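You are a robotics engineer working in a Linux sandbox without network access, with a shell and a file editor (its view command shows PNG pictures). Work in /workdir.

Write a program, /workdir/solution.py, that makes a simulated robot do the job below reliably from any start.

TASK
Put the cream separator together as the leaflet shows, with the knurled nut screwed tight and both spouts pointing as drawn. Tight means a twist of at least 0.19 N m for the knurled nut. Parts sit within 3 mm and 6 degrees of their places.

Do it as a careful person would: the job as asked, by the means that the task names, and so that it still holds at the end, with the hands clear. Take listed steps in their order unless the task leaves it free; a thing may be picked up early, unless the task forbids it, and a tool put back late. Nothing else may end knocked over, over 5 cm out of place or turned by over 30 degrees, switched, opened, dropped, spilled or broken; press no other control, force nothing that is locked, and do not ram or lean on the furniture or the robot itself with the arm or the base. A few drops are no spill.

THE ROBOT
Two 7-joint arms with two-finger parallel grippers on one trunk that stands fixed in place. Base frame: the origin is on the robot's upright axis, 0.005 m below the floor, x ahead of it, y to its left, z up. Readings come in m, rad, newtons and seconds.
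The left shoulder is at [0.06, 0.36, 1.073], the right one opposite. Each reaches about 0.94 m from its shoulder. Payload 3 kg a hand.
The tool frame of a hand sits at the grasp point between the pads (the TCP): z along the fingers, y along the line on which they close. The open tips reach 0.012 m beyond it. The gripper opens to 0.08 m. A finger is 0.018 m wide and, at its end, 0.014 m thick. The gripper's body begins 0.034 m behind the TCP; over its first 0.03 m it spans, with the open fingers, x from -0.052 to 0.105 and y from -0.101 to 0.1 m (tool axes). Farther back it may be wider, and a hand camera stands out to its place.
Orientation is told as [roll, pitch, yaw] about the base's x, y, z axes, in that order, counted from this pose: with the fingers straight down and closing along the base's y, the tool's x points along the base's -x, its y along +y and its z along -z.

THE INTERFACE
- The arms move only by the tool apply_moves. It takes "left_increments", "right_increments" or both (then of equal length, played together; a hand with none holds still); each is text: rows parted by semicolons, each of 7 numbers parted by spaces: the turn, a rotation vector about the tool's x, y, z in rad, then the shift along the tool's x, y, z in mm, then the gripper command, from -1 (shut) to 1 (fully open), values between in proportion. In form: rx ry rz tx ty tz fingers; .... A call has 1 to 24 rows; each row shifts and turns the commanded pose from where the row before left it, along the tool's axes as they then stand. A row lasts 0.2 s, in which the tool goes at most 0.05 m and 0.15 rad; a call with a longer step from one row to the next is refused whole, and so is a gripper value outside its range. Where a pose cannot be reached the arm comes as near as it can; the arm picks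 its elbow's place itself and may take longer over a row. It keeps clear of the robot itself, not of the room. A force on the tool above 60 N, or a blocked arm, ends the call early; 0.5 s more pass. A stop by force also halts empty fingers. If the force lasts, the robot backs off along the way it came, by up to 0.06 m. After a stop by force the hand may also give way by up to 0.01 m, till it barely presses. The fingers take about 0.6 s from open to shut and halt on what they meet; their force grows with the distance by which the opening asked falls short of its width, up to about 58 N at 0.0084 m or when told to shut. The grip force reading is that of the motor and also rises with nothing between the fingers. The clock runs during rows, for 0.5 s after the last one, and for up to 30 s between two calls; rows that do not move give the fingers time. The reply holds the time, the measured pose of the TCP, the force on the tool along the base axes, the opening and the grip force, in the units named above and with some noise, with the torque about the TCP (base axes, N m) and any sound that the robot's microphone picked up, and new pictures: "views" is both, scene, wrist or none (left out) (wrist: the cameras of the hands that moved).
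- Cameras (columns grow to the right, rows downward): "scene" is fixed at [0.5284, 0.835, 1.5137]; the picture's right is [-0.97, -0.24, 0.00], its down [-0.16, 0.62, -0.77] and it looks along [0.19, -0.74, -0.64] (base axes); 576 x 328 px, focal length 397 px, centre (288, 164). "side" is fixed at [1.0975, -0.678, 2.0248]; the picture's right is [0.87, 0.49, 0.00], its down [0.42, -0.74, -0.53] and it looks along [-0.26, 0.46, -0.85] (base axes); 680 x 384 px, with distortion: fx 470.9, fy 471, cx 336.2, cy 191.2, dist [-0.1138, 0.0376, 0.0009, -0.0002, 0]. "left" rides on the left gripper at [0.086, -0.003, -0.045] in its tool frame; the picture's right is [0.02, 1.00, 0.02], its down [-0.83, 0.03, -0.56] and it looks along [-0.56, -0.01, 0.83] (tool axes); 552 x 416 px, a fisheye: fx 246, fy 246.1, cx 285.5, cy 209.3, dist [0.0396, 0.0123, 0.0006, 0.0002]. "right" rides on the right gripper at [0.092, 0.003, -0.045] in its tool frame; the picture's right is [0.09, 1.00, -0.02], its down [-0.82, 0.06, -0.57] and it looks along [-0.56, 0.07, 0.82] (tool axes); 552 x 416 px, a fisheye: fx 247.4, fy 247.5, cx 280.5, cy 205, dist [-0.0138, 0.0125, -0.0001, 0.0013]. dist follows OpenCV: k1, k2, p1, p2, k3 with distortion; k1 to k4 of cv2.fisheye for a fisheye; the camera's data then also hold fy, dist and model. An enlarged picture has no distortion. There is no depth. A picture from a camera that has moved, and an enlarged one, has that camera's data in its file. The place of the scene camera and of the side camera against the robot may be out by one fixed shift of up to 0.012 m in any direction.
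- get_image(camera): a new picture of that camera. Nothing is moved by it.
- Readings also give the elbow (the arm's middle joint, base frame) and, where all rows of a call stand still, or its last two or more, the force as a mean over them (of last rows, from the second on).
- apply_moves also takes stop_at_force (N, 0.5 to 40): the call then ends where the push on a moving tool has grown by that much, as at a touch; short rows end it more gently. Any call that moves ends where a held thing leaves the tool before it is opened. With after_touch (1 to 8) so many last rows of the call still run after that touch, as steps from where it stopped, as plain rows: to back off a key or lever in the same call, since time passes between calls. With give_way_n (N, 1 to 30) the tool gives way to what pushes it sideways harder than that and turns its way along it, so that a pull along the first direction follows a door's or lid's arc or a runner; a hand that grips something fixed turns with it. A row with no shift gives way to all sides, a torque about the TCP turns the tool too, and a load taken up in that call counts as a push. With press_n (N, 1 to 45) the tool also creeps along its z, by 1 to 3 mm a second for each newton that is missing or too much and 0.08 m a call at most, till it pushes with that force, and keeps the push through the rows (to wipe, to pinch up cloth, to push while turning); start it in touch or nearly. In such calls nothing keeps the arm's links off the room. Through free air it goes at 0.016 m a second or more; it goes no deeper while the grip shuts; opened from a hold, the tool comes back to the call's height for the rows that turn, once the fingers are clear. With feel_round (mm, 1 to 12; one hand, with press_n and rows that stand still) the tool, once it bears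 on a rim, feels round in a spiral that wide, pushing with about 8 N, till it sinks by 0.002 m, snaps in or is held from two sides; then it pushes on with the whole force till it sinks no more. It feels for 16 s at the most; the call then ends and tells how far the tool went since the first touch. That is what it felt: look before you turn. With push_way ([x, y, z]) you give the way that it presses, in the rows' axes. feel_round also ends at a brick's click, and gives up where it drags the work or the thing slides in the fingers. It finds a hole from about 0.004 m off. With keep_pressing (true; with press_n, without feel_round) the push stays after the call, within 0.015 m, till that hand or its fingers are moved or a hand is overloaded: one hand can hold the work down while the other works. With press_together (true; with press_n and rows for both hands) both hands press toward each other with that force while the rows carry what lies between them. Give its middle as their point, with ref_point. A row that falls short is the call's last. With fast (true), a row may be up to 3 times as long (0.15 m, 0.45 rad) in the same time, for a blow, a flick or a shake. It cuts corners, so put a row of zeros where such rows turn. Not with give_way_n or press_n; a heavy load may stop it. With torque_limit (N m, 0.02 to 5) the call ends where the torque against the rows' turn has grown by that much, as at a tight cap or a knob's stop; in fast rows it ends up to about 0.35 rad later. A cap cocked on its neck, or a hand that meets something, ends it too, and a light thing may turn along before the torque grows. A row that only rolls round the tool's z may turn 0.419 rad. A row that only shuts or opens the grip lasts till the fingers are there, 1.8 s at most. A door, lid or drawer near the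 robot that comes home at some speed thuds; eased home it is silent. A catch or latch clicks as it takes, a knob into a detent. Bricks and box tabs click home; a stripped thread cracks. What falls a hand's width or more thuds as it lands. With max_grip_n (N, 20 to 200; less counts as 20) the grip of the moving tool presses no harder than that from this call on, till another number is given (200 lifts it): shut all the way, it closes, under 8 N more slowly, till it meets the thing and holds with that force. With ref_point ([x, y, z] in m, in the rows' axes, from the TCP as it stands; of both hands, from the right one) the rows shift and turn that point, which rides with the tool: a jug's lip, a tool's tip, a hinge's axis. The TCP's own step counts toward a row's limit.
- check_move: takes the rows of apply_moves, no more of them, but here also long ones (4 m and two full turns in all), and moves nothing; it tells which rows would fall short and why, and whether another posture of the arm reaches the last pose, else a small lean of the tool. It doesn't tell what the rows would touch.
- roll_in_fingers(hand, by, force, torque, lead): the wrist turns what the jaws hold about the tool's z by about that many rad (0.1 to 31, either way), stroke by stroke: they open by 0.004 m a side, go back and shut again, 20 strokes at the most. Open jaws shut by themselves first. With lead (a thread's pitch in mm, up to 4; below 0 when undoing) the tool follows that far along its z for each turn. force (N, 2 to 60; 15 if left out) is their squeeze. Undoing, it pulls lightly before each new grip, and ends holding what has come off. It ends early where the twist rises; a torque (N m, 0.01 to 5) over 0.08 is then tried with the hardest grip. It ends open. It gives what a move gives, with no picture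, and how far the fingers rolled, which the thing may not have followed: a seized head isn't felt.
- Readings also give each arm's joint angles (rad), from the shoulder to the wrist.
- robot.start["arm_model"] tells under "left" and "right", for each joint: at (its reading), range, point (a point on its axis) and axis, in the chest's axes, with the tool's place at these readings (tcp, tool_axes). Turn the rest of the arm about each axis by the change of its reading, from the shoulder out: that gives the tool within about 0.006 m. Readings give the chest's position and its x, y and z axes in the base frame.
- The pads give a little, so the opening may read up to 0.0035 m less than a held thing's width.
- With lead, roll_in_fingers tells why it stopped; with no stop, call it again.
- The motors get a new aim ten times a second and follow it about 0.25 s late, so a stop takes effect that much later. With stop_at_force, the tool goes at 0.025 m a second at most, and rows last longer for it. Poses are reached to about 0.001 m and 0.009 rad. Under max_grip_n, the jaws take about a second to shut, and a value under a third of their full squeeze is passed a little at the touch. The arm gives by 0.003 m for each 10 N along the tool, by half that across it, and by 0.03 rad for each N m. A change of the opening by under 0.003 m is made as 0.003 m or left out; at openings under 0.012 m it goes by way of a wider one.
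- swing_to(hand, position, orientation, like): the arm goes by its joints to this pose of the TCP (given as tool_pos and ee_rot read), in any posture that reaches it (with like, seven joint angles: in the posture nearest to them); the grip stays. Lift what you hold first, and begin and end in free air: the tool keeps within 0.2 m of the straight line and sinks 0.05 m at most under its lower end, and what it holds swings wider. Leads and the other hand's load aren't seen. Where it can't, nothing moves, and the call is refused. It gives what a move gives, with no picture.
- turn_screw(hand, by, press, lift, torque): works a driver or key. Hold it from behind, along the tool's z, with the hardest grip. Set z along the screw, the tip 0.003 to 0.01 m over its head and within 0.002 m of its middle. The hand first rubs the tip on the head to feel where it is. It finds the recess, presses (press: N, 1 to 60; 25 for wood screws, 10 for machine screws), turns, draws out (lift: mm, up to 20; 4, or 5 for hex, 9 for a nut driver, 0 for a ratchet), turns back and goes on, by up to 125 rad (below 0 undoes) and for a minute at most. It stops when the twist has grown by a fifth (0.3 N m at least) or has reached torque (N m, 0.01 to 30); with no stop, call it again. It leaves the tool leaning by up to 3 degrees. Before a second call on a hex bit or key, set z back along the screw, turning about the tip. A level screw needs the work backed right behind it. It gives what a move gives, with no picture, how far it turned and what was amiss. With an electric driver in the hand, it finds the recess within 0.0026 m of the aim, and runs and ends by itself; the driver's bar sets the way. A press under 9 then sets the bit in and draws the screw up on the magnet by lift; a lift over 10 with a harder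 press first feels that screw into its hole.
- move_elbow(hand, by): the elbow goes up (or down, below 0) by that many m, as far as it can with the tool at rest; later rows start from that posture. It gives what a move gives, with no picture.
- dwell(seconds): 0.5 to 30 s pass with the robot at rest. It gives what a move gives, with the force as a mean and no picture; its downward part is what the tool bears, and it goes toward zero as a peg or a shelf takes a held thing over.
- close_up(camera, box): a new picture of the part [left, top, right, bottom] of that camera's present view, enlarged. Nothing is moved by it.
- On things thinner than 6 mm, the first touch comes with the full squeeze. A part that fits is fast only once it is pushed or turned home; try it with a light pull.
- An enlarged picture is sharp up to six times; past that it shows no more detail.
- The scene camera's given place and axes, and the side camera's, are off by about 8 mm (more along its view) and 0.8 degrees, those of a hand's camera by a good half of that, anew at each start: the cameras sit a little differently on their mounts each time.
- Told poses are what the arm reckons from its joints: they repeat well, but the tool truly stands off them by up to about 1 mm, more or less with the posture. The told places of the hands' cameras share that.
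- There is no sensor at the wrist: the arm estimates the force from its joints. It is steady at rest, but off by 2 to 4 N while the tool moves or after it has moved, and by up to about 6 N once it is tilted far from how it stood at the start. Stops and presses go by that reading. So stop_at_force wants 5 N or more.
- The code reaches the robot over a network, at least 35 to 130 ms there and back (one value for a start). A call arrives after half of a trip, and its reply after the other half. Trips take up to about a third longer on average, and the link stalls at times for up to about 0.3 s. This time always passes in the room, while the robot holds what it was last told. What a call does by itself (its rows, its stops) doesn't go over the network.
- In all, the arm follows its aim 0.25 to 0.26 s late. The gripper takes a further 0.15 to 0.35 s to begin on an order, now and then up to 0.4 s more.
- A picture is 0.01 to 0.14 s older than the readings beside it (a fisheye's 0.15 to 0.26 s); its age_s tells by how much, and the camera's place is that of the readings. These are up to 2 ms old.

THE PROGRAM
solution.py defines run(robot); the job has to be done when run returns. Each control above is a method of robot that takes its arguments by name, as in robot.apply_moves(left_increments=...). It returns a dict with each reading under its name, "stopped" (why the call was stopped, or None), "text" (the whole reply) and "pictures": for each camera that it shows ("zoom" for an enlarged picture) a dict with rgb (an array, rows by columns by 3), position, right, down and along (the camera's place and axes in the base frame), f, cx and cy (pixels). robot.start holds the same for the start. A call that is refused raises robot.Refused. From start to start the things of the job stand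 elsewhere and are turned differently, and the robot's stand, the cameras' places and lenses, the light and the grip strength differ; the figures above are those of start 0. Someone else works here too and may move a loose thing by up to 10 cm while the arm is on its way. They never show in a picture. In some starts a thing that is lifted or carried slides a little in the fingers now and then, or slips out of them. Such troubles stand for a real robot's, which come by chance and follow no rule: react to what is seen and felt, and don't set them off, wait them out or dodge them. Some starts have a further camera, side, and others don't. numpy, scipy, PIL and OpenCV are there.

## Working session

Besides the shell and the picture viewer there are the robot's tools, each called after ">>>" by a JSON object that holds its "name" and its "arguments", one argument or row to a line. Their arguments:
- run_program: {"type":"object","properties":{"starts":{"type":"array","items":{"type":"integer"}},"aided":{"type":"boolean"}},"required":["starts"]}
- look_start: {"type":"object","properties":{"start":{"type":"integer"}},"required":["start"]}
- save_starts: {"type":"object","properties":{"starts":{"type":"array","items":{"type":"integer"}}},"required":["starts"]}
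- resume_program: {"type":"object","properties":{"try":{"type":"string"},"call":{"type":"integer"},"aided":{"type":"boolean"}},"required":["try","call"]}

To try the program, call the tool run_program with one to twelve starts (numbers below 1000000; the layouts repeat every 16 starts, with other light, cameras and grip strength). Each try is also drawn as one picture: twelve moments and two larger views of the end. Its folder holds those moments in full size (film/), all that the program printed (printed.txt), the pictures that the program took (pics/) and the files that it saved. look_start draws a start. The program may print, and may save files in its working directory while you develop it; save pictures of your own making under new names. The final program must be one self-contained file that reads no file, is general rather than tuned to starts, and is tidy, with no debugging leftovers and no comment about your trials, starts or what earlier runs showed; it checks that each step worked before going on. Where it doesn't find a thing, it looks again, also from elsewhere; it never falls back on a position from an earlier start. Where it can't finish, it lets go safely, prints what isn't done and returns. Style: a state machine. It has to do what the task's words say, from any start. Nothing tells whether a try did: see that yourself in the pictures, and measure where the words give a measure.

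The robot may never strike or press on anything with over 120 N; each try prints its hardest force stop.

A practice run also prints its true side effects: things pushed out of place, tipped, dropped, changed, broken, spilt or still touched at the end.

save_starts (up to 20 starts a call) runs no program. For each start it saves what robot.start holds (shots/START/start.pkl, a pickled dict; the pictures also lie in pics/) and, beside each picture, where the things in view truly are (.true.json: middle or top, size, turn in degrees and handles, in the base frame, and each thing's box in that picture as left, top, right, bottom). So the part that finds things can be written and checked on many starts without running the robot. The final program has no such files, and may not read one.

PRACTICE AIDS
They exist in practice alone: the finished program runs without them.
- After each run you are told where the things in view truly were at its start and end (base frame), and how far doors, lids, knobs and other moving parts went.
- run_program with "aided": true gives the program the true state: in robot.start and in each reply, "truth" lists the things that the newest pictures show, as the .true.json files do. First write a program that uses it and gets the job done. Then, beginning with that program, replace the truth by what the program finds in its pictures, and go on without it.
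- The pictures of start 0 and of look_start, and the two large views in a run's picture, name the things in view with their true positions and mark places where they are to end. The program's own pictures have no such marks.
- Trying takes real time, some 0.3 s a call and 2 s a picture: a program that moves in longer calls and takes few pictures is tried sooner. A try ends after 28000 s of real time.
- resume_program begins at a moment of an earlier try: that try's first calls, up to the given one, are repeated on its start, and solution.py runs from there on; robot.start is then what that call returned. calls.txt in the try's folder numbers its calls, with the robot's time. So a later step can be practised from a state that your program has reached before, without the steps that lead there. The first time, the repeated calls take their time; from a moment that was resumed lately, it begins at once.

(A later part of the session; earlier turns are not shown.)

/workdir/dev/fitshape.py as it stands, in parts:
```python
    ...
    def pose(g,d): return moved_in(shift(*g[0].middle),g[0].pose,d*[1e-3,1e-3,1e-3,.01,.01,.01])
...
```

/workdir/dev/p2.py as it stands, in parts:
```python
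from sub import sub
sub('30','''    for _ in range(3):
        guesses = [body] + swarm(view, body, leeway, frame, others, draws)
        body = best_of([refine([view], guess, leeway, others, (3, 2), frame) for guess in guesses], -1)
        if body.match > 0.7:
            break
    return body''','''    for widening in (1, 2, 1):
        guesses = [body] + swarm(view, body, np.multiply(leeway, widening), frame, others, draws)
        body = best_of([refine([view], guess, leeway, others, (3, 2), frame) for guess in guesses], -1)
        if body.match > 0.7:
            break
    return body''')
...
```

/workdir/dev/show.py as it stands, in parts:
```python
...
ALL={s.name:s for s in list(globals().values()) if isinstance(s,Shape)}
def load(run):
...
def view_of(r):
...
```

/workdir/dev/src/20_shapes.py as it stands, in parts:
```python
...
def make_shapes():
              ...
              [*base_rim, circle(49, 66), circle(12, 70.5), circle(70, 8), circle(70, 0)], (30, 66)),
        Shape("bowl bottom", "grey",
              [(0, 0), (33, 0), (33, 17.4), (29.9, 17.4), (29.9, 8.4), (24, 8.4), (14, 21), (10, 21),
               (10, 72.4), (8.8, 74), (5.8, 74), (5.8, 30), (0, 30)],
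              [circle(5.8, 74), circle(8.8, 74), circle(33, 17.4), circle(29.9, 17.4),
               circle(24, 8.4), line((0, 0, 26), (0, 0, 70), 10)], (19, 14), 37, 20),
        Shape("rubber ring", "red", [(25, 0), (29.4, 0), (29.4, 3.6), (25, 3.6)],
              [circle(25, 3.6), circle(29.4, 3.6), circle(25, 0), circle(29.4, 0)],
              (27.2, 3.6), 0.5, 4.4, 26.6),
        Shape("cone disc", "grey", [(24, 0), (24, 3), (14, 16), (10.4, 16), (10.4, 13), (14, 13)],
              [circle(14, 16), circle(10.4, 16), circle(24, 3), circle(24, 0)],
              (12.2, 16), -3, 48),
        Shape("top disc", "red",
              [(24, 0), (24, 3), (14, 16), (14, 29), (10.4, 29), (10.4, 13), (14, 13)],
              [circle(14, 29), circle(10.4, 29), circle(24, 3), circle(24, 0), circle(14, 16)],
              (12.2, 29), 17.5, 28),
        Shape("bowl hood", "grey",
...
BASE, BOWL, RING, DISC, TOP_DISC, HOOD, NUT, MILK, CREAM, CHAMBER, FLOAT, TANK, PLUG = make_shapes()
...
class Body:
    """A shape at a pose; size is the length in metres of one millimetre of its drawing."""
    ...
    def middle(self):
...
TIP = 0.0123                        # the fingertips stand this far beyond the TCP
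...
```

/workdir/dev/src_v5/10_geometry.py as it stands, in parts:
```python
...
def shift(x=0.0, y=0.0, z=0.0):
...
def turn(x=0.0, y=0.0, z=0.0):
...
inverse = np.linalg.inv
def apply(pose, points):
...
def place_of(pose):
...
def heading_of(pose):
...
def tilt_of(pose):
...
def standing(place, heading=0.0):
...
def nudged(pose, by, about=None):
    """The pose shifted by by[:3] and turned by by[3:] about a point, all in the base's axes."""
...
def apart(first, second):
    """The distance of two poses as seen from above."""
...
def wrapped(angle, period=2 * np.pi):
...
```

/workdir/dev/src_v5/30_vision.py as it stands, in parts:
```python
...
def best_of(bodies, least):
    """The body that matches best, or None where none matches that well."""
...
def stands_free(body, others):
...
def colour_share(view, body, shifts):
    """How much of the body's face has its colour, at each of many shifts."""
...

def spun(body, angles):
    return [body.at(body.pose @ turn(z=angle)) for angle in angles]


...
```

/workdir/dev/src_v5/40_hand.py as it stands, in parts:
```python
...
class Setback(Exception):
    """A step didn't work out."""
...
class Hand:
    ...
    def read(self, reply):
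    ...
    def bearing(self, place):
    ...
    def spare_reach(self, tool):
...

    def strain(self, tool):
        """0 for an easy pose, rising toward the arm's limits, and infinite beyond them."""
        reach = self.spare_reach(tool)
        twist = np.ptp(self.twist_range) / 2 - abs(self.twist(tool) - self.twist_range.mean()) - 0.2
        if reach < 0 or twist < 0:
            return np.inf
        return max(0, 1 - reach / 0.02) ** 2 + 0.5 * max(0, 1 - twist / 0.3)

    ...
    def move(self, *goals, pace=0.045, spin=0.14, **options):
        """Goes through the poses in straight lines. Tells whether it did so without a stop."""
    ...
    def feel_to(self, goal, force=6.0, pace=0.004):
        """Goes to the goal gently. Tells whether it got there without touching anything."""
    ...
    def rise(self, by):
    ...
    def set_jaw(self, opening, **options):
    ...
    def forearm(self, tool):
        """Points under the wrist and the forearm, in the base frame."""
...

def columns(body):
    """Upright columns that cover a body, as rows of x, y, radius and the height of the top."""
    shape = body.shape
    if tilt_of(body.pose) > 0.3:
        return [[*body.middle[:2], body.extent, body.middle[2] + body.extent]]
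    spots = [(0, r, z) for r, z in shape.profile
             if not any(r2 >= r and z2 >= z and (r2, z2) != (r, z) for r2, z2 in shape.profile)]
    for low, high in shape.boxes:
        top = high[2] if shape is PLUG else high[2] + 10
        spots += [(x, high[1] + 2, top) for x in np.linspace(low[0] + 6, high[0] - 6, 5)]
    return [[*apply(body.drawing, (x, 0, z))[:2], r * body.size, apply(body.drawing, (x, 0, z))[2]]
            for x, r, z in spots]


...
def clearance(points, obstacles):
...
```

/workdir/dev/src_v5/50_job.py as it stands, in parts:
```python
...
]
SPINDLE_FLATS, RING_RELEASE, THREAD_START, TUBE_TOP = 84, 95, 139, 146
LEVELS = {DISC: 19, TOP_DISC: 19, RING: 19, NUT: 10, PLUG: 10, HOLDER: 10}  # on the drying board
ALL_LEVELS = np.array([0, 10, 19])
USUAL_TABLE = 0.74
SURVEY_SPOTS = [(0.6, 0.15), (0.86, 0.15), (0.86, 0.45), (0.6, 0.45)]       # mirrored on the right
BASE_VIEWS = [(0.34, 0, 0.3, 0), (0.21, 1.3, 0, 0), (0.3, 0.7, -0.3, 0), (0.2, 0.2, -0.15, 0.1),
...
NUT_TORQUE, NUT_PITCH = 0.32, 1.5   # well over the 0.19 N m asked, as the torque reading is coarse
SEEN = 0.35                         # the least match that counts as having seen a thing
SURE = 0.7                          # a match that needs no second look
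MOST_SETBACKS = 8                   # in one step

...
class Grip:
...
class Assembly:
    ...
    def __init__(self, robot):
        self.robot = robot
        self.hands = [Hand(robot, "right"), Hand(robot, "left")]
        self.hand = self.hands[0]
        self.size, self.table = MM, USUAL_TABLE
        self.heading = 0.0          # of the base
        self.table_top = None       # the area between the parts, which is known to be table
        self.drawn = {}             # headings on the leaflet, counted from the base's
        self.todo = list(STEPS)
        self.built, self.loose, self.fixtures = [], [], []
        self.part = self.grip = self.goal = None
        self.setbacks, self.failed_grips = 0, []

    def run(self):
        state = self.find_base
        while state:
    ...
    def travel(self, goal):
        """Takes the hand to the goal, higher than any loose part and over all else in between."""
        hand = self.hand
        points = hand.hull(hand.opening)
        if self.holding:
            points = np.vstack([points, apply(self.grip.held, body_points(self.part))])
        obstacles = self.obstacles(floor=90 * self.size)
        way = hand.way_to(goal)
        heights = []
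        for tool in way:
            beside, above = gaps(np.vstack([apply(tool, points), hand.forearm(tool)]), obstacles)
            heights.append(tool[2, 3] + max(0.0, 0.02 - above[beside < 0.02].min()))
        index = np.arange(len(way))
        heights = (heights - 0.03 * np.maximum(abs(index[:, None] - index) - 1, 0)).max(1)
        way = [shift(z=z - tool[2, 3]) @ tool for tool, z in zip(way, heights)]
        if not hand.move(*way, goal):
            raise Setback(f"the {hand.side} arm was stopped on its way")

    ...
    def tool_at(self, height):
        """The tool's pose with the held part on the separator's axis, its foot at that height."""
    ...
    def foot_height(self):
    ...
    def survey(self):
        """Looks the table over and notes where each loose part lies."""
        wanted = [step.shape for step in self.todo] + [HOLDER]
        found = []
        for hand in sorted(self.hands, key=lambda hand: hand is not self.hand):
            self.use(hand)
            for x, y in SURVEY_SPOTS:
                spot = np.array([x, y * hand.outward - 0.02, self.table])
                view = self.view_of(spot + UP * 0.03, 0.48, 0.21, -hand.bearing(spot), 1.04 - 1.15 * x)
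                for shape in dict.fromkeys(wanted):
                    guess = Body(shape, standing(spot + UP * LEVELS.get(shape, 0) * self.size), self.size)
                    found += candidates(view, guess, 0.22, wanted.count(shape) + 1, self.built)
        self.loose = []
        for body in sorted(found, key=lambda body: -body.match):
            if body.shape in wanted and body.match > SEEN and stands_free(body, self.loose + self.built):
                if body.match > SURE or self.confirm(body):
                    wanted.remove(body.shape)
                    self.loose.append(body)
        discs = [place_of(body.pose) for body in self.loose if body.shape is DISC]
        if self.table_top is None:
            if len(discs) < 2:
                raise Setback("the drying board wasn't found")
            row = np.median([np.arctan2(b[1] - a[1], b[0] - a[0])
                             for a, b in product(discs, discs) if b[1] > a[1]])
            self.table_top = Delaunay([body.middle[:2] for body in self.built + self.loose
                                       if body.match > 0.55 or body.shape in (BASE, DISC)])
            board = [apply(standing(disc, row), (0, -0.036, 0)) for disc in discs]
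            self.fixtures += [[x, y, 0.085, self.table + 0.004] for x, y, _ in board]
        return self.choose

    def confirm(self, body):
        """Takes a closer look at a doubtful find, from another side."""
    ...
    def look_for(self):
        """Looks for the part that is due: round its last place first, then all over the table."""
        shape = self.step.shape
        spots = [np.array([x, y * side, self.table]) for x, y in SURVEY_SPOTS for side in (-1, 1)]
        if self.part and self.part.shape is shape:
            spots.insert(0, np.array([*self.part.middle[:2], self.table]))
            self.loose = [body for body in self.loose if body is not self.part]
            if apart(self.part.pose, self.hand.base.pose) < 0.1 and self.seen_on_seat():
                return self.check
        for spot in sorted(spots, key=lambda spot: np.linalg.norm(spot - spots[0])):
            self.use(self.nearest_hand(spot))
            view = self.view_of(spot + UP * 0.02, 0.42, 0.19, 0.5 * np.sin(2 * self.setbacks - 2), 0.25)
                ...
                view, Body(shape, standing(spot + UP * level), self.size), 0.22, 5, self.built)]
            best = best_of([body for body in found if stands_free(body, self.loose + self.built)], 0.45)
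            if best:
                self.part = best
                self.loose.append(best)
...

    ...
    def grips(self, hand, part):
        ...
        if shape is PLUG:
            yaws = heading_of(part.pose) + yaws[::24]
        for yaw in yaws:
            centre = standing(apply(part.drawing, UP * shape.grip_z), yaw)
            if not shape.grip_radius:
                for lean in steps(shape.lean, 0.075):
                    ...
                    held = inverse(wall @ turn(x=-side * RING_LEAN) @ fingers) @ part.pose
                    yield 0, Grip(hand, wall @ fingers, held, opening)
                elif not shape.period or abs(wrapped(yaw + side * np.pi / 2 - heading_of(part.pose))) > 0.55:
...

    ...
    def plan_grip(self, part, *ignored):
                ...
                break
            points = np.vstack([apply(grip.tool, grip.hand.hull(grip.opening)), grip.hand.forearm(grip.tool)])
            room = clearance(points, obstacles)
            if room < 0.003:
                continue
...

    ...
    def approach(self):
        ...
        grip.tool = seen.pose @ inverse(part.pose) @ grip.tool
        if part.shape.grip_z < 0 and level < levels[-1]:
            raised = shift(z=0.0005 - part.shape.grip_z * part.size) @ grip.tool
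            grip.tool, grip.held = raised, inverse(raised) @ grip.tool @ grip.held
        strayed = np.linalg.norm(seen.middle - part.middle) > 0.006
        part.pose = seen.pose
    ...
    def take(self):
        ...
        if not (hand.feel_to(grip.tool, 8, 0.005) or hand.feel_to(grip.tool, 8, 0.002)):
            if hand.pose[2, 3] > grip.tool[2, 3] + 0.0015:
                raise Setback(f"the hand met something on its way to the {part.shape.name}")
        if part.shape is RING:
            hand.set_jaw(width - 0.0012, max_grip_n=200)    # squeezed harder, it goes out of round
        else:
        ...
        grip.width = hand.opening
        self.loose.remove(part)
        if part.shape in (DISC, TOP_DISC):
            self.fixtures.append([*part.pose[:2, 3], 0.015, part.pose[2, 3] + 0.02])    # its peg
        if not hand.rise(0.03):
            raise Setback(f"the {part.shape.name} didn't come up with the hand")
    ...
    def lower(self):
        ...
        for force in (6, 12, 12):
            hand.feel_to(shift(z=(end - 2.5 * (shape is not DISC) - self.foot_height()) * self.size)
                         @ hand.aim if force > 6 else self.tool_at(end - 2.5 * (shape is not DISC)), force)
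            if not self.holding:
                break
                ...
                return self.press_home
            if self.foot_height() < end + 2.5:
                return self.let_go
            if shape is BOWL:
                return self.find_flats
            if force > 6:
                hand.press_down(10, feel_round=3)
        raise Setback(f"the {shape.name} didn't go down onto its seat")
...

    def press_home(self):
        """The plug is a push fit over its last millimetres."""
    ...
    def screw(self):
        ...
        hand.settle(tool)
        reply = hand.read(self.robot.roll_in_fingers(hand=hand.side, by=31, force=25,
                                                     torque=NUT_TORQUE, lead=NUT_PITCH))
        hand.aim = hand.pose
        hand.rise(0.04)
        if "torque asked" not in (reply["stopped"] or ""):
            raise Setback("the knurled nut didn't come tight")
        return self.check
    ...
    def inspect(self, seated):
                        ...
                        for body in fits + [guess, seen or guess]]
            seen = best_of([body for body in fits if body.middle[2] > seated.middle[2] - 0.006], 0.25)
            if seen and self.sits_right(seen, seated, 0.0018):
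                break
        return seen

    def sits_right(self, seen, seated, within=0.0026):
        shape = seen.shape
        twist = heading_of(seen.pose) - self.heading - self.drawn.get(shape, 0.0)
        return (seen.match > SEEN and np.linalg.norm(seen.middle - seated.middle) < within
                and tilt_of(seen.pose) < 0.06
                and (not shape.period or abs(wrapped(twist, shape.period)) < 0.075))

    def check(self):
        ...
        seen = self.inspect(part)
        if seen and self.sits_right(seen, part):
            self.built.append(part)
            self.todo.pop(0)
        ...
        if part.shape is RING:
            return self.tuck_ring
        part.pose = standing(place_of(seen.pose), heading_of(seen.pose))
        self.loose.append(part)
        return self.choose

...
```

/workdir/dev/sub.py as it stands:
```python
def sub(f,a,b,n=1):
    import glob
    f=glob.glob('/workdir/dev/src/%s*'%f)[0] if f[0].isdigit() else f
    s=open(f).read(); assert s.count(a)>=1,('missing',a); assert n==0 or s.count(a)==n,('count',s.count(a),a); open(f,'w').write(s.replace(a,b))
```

View /workdir/dev/a.png

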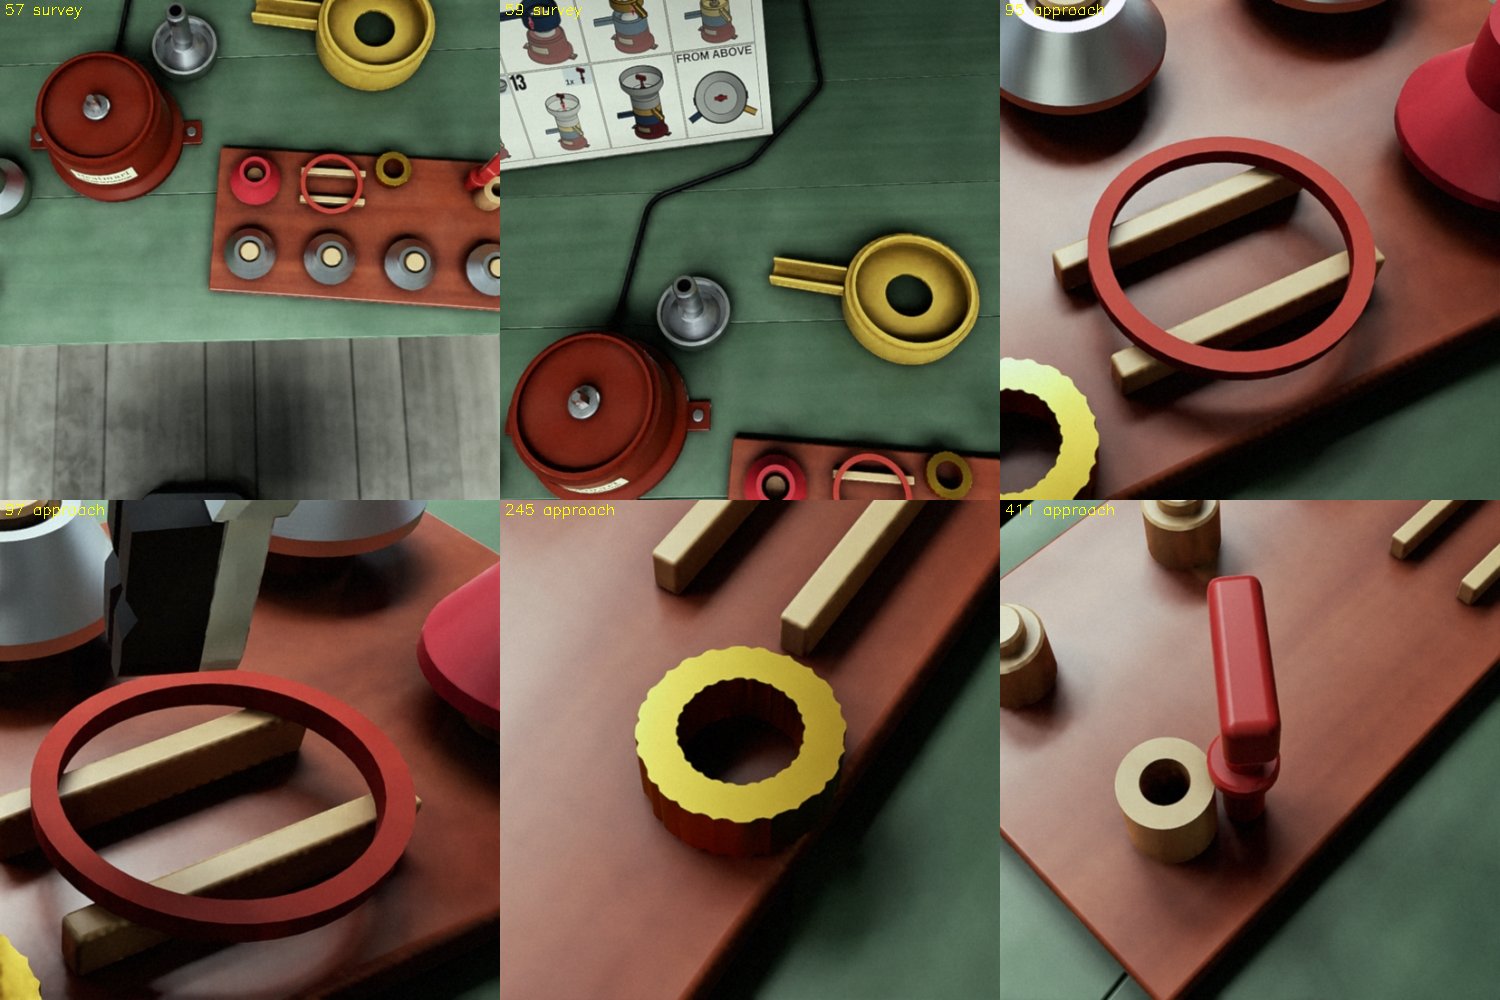

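```bash
cd /workdir/dev && for r in 039_start21 040_start21 045_start21 046_start17; do echo == $r; grep -c . ../runs/$r/log.txt; python3 lg.py $r "^" 400 | grep -E "jaw|max_grip|ring" | cut -c1-150 | head -24; done
```

```text
== 039_start21
== 040_start21
== 045_start21
== 046_start17
31
 #112 jaw [ 698.4 -222.9 779. ] F [-1.6, -0.8, -0.2] Tz 0.0 o 0.0043 0.1 
 #116 jaw [ 698.6 -223.4 779.1] F [-2.6, -1.8, 0.6] Tz -0.14 o 0.0162 0.0 
 #119 jaw [ 698.5 -222.9 779.2] F [-0.8, 1.5, 0.6] Tz -0.08 o 0.0026 0.4 
 #123 jaw [ 698.6 -223.3 779.2] F [-2.5, -0.8, 1.6] Tz 0.04 o 0.0165 0.1 
 #126 jaw [ 698.4 -223.3 779. ] F [-1.3, -1.0, -0.2] Tz 0.06 o 0.0017 2.4 
 #130 jaw [ 698.4 -222.9 778.7] F [-2.7, -1.7, -0.7] Tz -0.08 o 0.0168 0.1 
 #133 jaw [ 698.5 -223. 778.4] F [-1.7, -1.0, 1.4] Tz -0.14 o 0.0 35.6 
 #137 jaw [ 698.5 -222.6 778.5] F [-0.7, 0.6, 2.0] Tz -0.05 o 0.0171 0.1 
 #140 {'max_grip_n': 20} [ 698.5 -222.7 779. ] F [-0.2, -2.3, 1.4] Tz 0.07 o 0.0 30.5 
 #144 jaw [ 698.4 -222.8 778.5] F [-2.3, -0.1, 0.9] Tz -0.14 o 0.0171 0.1 grep: ../runs/039_start21/log.txt: No such file or directory
Traceback (most recent call last):
  File "/workdir/dev/lg.py", line 3, in <module>
    L=open(f'/workdir/runs/{sys.argv[1]}/log.txt').read().split('\n')
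      ~~~~^^^^^^^^^^^^^^^^^^^^^^^^^^^^^^^^^^^^^^^^
FileNotFoundError: [Errno 2] No such file or directory: '/workdir/runs/039_start21/log.txt'
grep: ../runs/040_start21/log.txt: No such file or directory
Traceback (most recent call last):
  File "/workdir/dev/lg.py", line 3, in <module>
    L=open(f'/workdir/runs/{sys.argv[1]}/log.txt').read().split('\n')
      ~~~~^^^^^^^^^^^^^^^^^^^^^^^^^^^^^^^^^^^^^^^^
FileNotFoundError: [Errno 2] No such file or directory: '/workdir/runs/040_start21/log.txt'
grep: ../runs/045_start21/log.txt: No such file or directory
Traceback (most recent call last):
  File "/workdir/dev/lg.py", line 3, in <module>
    L=open(f'/workdir/runs/{sys.argv[1]}/log.txt').read().split('\n')
      ~~~~^^^^^^^^^^^^^^^^^^^^^^^^^^^^^^^^^^^^^^^^
FileNotFoundError: [Errno 2] No such file or directory: '/workdir/runs/045_start21/log.txt'
```

```bash
cd /workdir/dev && cat > t11.py <<'E'
from show import *
import collections
R=collections.defaultdict(list)
for d in sorted(glob.glob('/workdir/runs/03[246]_*')):
    if not os.path.exists(d+'/views.pkl'): continue
    V=pickle.load(open(d+'/views.pkl','rb'))
    import show
    V=load(os.path.basename(d))
    for r in V:
        if r['state']!='check' or not r['fits'] or 'file' not in r: continue
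        f=r['fits'][-1]; b=Body(ALL[f[0]],f[1],f[2]); v=view_of(r)
        ts=[t for t in r['truth'] if t['name']==f[0]]
        ok=bool(ts) and min(np.linalg.norm(t['centre']-b.middle) for t in ts)<(0.04 if 'spout' in f[0] else 0.012)
        R[f[0],ok].append('%.1f/%.2f'%(colour_share(v,b,np.zeros((1,3)))[0],f[3]))
for k in sorted(R): print(k,len(R[k]),' '.join(sorted(R[k])[:12] if k[1] else sorted(R[k])[-12:]))
E
python3 t11.py
```

```text
('bowl bottom', np.False_) 9 0.1/0.00 0.1/0.00 0.1/0.02 0.1/0.02 0.1/0.04 0.1/0.04 0.1/0.04 0.4/0.00 0.7/0.02
('bowl bottom', np.True_) 15 1.0/0.67 1.0/0.70 1.0/0.71 1.0/0.72 1.0/0.78 1.0/0.79 1.0/0.80 1.0/0.81 1.0/0.81 1.0/0.82 1.0/0.83 1.0/0.83
('bowl hood', np.True_) 3 1.0/0.84 1.0/0.84 1.0/0.87
('cone disc', np.True_) 17 0.0/0.80 0.0/0.83 0.2/0.78 0.2/0.83 0.6/0.87 0.8/0.73 0.8/0.76 0.8/0.80 0.9/0.64 0.9/0.64 0.9/0.86 1.0/0.64
('cream spout', np.True_) 7 0.5/0.78 0.8/0.81 0.9/0.77 1.0/0.72 1.0/0.73 1.0/0.80 1.0/0.80
('float', np.True_) 23 0.0/0.41 0.0/0.41 0.0/0.66 0.0/0.70 0.0/0.71 0.0/0.72 0.0/0.72 0.0/0.72 0.0/0.73 0.0/0.73 0.0/0.73 0.0/0.75
('float chamber', np.False_) 3 0.0/0.41 0.0/0.69 0.0/0.69
('float chamber', np.True_) 6 0.6/0.66 0.7/0.72 1.0/0.74 1.0/0.77 1.0/0.81 1.0/0.83
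('knurled nut', np.True_) 3 1.0/0.49 1.0/0.50 1.0/0.51
('milk spout', np.True_) 7 0.8/0.75 0.8/0.77 1.0/0.73 1.0/0.75 1.0/0.76 1.0/0.77 1.0/0.78
('milk tank', np.True_) 4 0.9/0.65 1.0/0.71 1.0/0.74 1.0/0.80
('rubber ring', np.False_) 57 0.0/0.44 0.0/0.44 0.0/0.44 0.0/0.55 0.0/0.55 0.0/0.55 0.0/0.60 0.0/0.60 0.0/0.60 0.1/0.33 0.2/0.23 0.4/0.23
('rubber ring', np.True_) 8 0.6/0.62 0.8/0.47 0.8/0.48 0.9/0.47 0.9/0.47 0.9/0.48 0.9/0.62 0.9/0.74
('tap plug', np.False_) 3 0.0/0.01 0.0/0.01 0.0/0.01
('tap plug', np.True_) 9 1.0/0.61 1.0/0.66 1.0/0.66 1.0/0.66 1.0/0.71 1.0/0.73 1.0/0.73 1.0/0.73 1.0/0.75
('top disc', np.True_) 3 0.7/0.73 0.7/0.77 0.7/0.79
```

```bash
cd /workdir/dev && python3 - <<'E'
from sub import sub
# ring
sub('20','(27.2, 3.6), 0.5, 4.4, 26.6)','(27.2, 3.6), -1.5, 4.4, 26.6)')
sub('50','= 84, 95, 139, 146','= 84, 96.7, 139, 146')
sub('50','''        self.table_top = None ''','''        self.rails = None           # heading of the drying board and of the rails under the ring
        self.table_top = None ''')
sub('50','''            yaws = heading_of(part.pose) + yaws[::24]
''','''            yaws = heading_of(part.pose) + yaws[::24]
        if shape is RING:
            yaws += self.rails
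''')
sub('50','''                    yield 0, Grip(hand, wall @ fingers, held, opening)''','''                    over_rails = abs(np.cos(yaw - self.rails)) > 0.05
                    yield 1.5 * over_rails, Grip(hand, wall @ fingers, held, opening)''')
sub('50','''        if part.shape.grip_z < 0 and level < levels[-1]:
            raised = shift(z=0.0005 - part.shape.grip_z * part.size) @ grip.tool
            grip.tool, grip.held = raised, inverse(raised) @ grip.tool @ grip.held
''','')
sub('50','''            if hand.pose[2, 3] > grip.tool[2, 3] + 0.0015:
                raise Setback(f"the hand met something on its way to the {part.shape.name}")
''','''            short = hand.pose[2, 3] - grip.tool[2, 3]       # the tips stop on what a low part lies on
            if short > 0.0015 + max(0, -part.shape.grip_z * part.size):
                raise Setback(f"the hand met something on its way to the {part.shape.name}")
            grip.held = grip.held @ shift(z=-short)
''')
sub('50','hand.set_jaw(width - 0.0012, max_grip_n=200)    # squeezed harder, it goes out of round','hand.set_jaw(width - 0.0024, max_grip_n=200)    # no harder than the soft rubber needs')
sub('50','''        if part.shape in (DISC, TOP_DISC):
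            self.fixtures.append([*part.pose[:2, 3], 0.015, part.pose[2, 3] + 0.02])    # its peg
''','')
# board fixtures
sub('50','''        discs = [place_of(body.pose) for body in self.loose if body.shape is DISC]
        if self.table_top is None:
            if len(discs) < 2:
                raise Setback("the drying board wasn't found")
            row = np.median([np.arctan2(b[1] - a[1], b[0] - a[0])
                             for a, b in product(discs, discs) if b[1] > a[1]])
            self.table_top = Delaunay([body.middle[:2] for body in self.built + self.loose
                                       if body.match > 0.55 or body.shape in (BASE, DISC)])
            board = [apply(standing(disc, row), (0, -0.036, 0)) for disc in discs]
            self.fixtures += [[x, y, 0.085, self.table + 0.004] for x, y, _ in board]
        return self.choose
''','''        return self.map_board if self.rails is None else self.choose

    def map_board(self):
        """Tells from the parts on the drying board where it is, with its pegs and rails."""
        discs = [place_of(body.pose) for body in self.loose if body.shape is DISC]
        if len(discs) < 2:
            raise Setback("the drying board wasn't found")
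        self.rails = np.median([np.arctan2(b[1] - a[1], b[0] - a[0])
                                for a, b in product(discs, discs) if b[1] > a[1]])
        self.table_top = Delaunay([body.middle[:2] for body in self.built + self.loose])
        for body in self.loose:
            for x, y, radius, top in SUPPORTS.get(body.shape, ()):
                place = apply(standing(body.middle, self.rails), np.array([x, y, 0]) * self.size)
                self.fixtures.append([*place[:2], radius * self.size, self.table + top * self.size])
        return self.choose
''')
sub('50','''USUAL_TABLE = 0.74
''','''SUPPORTS = {DISC: [(0, 0, 13, 37), *product((-19, 19), (-92, -55, -17, 20), (26,), (10,))],
            TOP_DISC: [(0, 0, 13, 37)], RING: [(0, 0, 36, 19)]}     # columns: x, y, radius, top
USUAL_TABLE = 0.74
''')
sub('50','''            points = np.vstack([apply(grip.tool, grip.hand.hull(grip.opening)), grip.hand.forearm(grip.tool)])
            room = clearance(points, obstacles)
''','''            room = grip.hand.room(grip.tool, grip.opening, obstacles)
''')
sub('40','''

def columns(body):''','''
    def room(self, tool, opening, obstacles):
        """The arm's least gap to the obstacles; the fingertips may come right down on one."""
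        hull = np.minimum(self.hull(opening), (1, 1, TIP - 0.008))
        return clearance(np.vstack([apply(tool, hull), self.forearm(tool)]), obstacles)


def columns(body):''')
# travel
sub('50','''        way = [shift(z=z - tool[2, 3]) @ tool for tool, z in zip(way, heights)]
''','''        way = [hand.drawn_in(shift(z=z - tool[2, 3]) @ tool) for tool, z in zip(way, heights)]
''')
sub('40','''    def strain(self, tool):''','''    def drawn_in(self, tool):
        """The pose, shifted toward the shoulder if the arm is too short for it."""
        short = 1.2 * min(0.0, self.spare_reach(tool))
        return shift(*apply(turn(z=self.bearing(place_of(tool))), (short, 0, 0))) @ tool

    def strain(self, tool):''')
# lower
sub('50','''            hand.feel_to(shift(z=(end - 2.5 * (shape is not DISC) - self.foot_height()) * self.size)
                         @ hand.aim if force > 6 else self.tool_at(end - 2.5 * (shape is not DISC)), force)
''','''            depth = self.foot_height() - end + 2.5 * (shape is not DISC)
            hand.feel_to(shift(z=-depth * self.size) @ hand.aim, force)
''')
sub('50','''            if self.foot_height() < end + 2.5:
''','''            if self.foot_height() < end + (6 if shape is FLOAT and force > 6 else 2.5):
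''')
sub('50','''            if force > 6:
                hand.press_down''','''            if force > 6 and shape is not FLOAT:
                hand.press_down''')
# nut
sub('50','''        reply = hand.read(self.robot.roll_in_fingers(hand=hand.side, by=31, force=25,
                                                     torque=NUT_TORQUE, lead=NUT_PITCH))
        hand.aim = hand.pose
        hand.rise(0.04)
        if "torque asked" not in (reply["stopped"] or ""):
''','''        for _ in range(3):
            hand.read(self.robot.roll_in_fingers(hand=hand.side, by=18, force=25,
                                                 torque=NUT_TORQUE, lead=NUT_PITCH))
            self.tight = "torque asked" in (hand.reply["stopped"] or "")
            if self.tight:
                break
        hand.aim = hand.pose
        hand.rise(0.04)
        if not self.tight:
''')
sub('50','''        self.setbacks, self.failed_grips = 0, []

''','''        self.setbacks, self.failed_grips = 0, []
        self.tight = False          # the nut has been felt to be tight

''')
# check
sub('50','''            seen = best_of([body for body in fits if body.middle[2] > seated.middle[2] - 0.006], 0.25)
''','''            seen = best_of([body for body in fits if body.middle[2] > seated.middle[2] - 0.006
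                            and has_its_colour(views[-1], body)], 0.25)
''')
sub('30','''def spun(body, angles):''','''def has_its_colour(view, body):
    """Bare metal passes in any case, as it mirrors what is round it."""
    return body.shape.colour == "grey" or colour_share(view, body, np.zeros((1, 3)))[0] > 0.25


def spun(body, angles):''')
sub('50','''        if seen and self.sits_right(seen, part):
''','''        if seen and self.sits_right(seen, part) and (self.tight or part.shape is not NUT):
''')
sub('50','''            return self.tuck_ring
        part.pose''','''            return self.tuck_ring
        if part.shape is NUT and part.pose[2, 3] < self.goal[2, 3] + (THREAD_START + 2) * self.size:
            return self.screw
        part.pose''')
sub('50','''            best = best_of([body for body in found if stands_free(body, self.loose + self.built)], 0.45)
            if best:
''','''            best = best_of([body for body in found if stands_free(body, self.loose + self.built)], 0.45)
            if best and (best.match > SURE or self.confirm(best)):
''')
sub('50','MOST_SETBACKS = 8  ','MOST_SETBACKS = 12 ')
E
python3 lg.py 036_start19 "screw" 14; python3 lg.py 036_start25 "screw" 8;  python3 lg.py 032_start0 "screw" 8; python3 lg.py 034_start22 "lower tap" 30
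```

```text
@262 t442 r676 screw knurled nut right
 #264 feel [724.6 -48.2 893.4] F [0.9, -0.2, 1.3] Tz 0.14 o 0.0437 0.1 
 #270 roll_in_fingers {'hand': 'right', 'by': 31, 'force': 25, 'torque': 0.32, 'lead': 1.5} [725.5 -47.9 891.9] F [-0.2, -0.4, 1.3] Tz -0.06 o 0.0486 0.0 fingers rolled: 18.5 | strokes: 7
 #271 {'stop_at_force': 25} [725.3 -48.2 932. ] F [2.0, -0.2, 0.3] Tz -0.08 o 0.0444 0.1 
PRINT screw: the knurled nut didn't come tight
@271 t529 r886 recover knurled nut right
 #273 {'stop_at_force': 25} [ 725.1 -48.4 1011.3] F [1.0, -0.4, -1.2] Tz -0.13 o 0.0486 0.0 
@273 t534 r889 look_for knurled nut right
 fit#275 1 knurled nut [725.1 -48.7 876.9] h7.2 t0.5 m0.51 T [-0.1 0.6 0.3] yaw -98.0 tilt 0 z [0.877, 0.888]
 knurled nut [726.3 -48.9 910.7] h11.6 t0.2 m0.84 T [ -1.3 0.9 -33.4] yaw -98.0 tilt 0 z [0.877, 0.888]
@275 t538 r893 check knurled nut right
 fit#277 1 knurled nut [725.1 -48.6 877. ] h7.7 t0.3 m0.50 T [-0.1 0.6 0.3] yaw -98.0 tilt 0 z [0.877, 0.888]
@277 t540 r897 choose milk spout right
 grip left yaw 82 lean 0.00 reach 0.188 room 0.013
@294 t501 r833 screw knurled nut right
 #296 feel [715.1 94.9 887.8] F [-0.1, 1.8, 0.0] Tz 0.09 o 0.0452 0.1 
 #300 roll_in_fingers {'hand': 'right', 'by': 31, 'force': 25, 'torque': 0.32, 'lead': 1.5} [714.9 95.5 884.5] F [0.8, 1.2, -0.3] Tz 0.16 o 0.0504 0.1 fingers rolled: 18.326 | strokes: 7
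 #301 {'stop_at_force': 25} [715.2 95.7 924. ] F [-0.4, 1.9, -1.3] Tz -0.12 o 0.0456 0.0 
PRINT screw: the knurled nut didn't come tight
@301 t581 r1064 recover knurled nut right
 #303 {'stop_at_force': 25} [ 712.9 93.7 1003.8] F [1.0, 2.1, -0.6] Tz 0.01 o 0.0496 0.1 
@303 t586 r1068 survey knurled nut right
true scale 0.997 table 0.745
@0 t0 r0 find_base bowl bottom right
 base [729.4 3.3 739.7] h0.0 t0.0 m0.72 0.001
@3 t7 r6 measure_base bowl bottom right
 cal [-3.7 -0.8 -7.7] [ 5.3 -4.4 -4.8] [725.1 -3. 744.4] s 0.9974 err 0.54 [70 65 61 56 62 62 60 63]
 cal [-3.5 -0.7 -7.8] [ 5.3 -5.1 -5.1] [725.1 -3. 744.6] s 0.9975 err 0.55 [70 65 61 56 62 62 60 63 71 61]
 heading -1.6
@21 t30 r34 read_leaflet bowl bottom right
@417 t779 r895 lower tap plug right
 #423 feel [ 745.9 -5.3 1010.1] F [0.3, 0.5, -0.4] Tz 0.16 o 0.0104 36.5 touch
PRINT lower: the tap plug didn't go down onto its seat
@423 t790 r904 recover tap plug right
 #424 {'stop_at_force': 25} [ 746.1 -5.2 1010.6] F [0.4, 0.5, -0.8] Tz 0.16 o 0.0104 36.0 
@424 t791 r905 carry tap plug right
@425 t792 r916 line_up tap plug right
 fit#426 1 tap plug [ 745.1 -3.6 1015.3] h91.6 t0.1 m0.75 T [-0.2 -0.4 0.8] yaw -88.0 tilt 0 z [1.016, 1.092]
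 fit#427 1 milk tank [744.7 -7.4 917.6] h-28.0 t0.0 m0.09 T [ 75.3 -58.6 -134.7] yaw -131.0 tilt 73 z [0.72, 0.918]
 in hand: shift [-0.9 0.3 0.2] turn [ 0. -0.2 0.4]
@427 t792 r940 lower tap plug right
 #433 feel [745.7 -4.8 991.9] F [0.2, -0.6, -0.1] Tz 0.06 o 0.0104 35.5 
@433 t804 r987 press_home tap plug right
 #434 {'press_n': 30, 'push_way': [0.2197518885322419, 0.0010239962673885019, 0.9755552567221165]} [748.9 -7.5 978.5] F [1.6, -3.7, 27.6] Tz 0.15 o 0.0104 36.2 
@434 t806 r997 let_go tap plug right
 #435 jaw [749.3 -7.3 978.6] F [0.2, 0.0, 0.2] Tz 0.06 o 0.0235 0.1 
 #436 {'stop_at_force': 25} [ 746.3 -4.9 1008.5] F [-1.8, -1.1, 0.3] Tz -0.14 o 0.0235 0.1 heard: thud, thud, thud, thud
@436 t811 r1006 check tap plug right
 fit#438 1 tap plug [714.3 3.8 945.6] h91.1 t9.0 m0.31 T [-611.1 17.6 -805. ] yaw -163.0 tilt 180 z [0.14, 0.216]
 fit#440 2 tap plug [714.3 3.3 945.4] h91.3 t8.4 m0.13 T [-611.1 17.5 -804.9] yaw -163.0 tilt 180 z [0.14, 0.216]
 fit#442 1 tap plug [743.9 0.5 925.3] h84.5 t10.7 m0.17 
PRINT check: the tap plug isn't seen on its seat
@442 t822 r1021 recover tap plug right
 #444 {'stop_at_force': 25} [ 730. -20.9 1064.2] F [-0.6, -0.6, 0.9] Tz 0.05 o 0.08 0.1 
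@444 t826 r1023 look_for tap plug right
 fit#446 1 tap plug [753.2 7. 923.7] h86.2 t24.4 m0.31 
 fit#448 1 tap plug [750.2 9.1 920.9] h89.6 t5.7 m0.14 
 fit#450 1 tap plug [739.7 4.1 924.7] h85.9 t6.3 m0.15 
 tap plug [ 683.6 -166.9 748.4] h102.4 t0.0 m0.48 T [-575.6 184.9 -608.3] yaw -163.0 tilt 180 z [0.14, 0.216]
@452 t842 r1045 choose tap plug right
```

```bash
cd /workdir/dev && python3 - <<'E'
from sub import sub
sub('50','''        self.loose.remove(part)
        if not hand.rise(0.03):''','''        self.loose.remove(part)
        if part.shape is PLUG and apart(part.pose, hand.base.pose) < 0.005:
            return self.turn_plug
        if not hand.rise(0.03):''')
sub('50','''    def press_home(self):''','''    def turn_plug(self):
        """Turns the plug where it sits: pulled at, it would lift the tank with it."""
        plug = self.hand.aim @ self.grip.held
        by = wrapped(self.heading + self.drawn[PLUG] - heading_of(plug), PLUG.period)
        self.hand.move(nudged(self.hand.aim, np.r_[np.zeros(5), by], place_of(plug)))
        return self.press_home

    def press_home(self):''')
sub('50','''    def sits_right(self, seen, seated, within=0.0026):
        shape = seen.shape
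        twist = heading_of(seen.pose) - self.heading - self.drawn.get(shape, 0.0)
        return (seen.match > SEEN and np.linalg.norm(seen.middle - seated.middle) < within
                and tilt_of(seen.pose) < 0.06
                and (not shape.period or abs(wrapped(twist, shape.period)) < 0.075))''','''    def sits_right(self, seen, seated, within=0.0026):
        shape = seen.shape
        twist = heading_of(seen.pose) - self.heading - self.drawn.get(shape, 0.0)
        return (seen.match > SEEN and np.linalg.norm(seen.middle - seated.middle) < within
                and tilt_of(seen.pose) < 0.06 + 0.005 * self.setbacks
                and (not shape.period or abs(wrapped(twist, shape.period)) < 0.075))''')
E
python3 build.py
```

```text
(no output)
```

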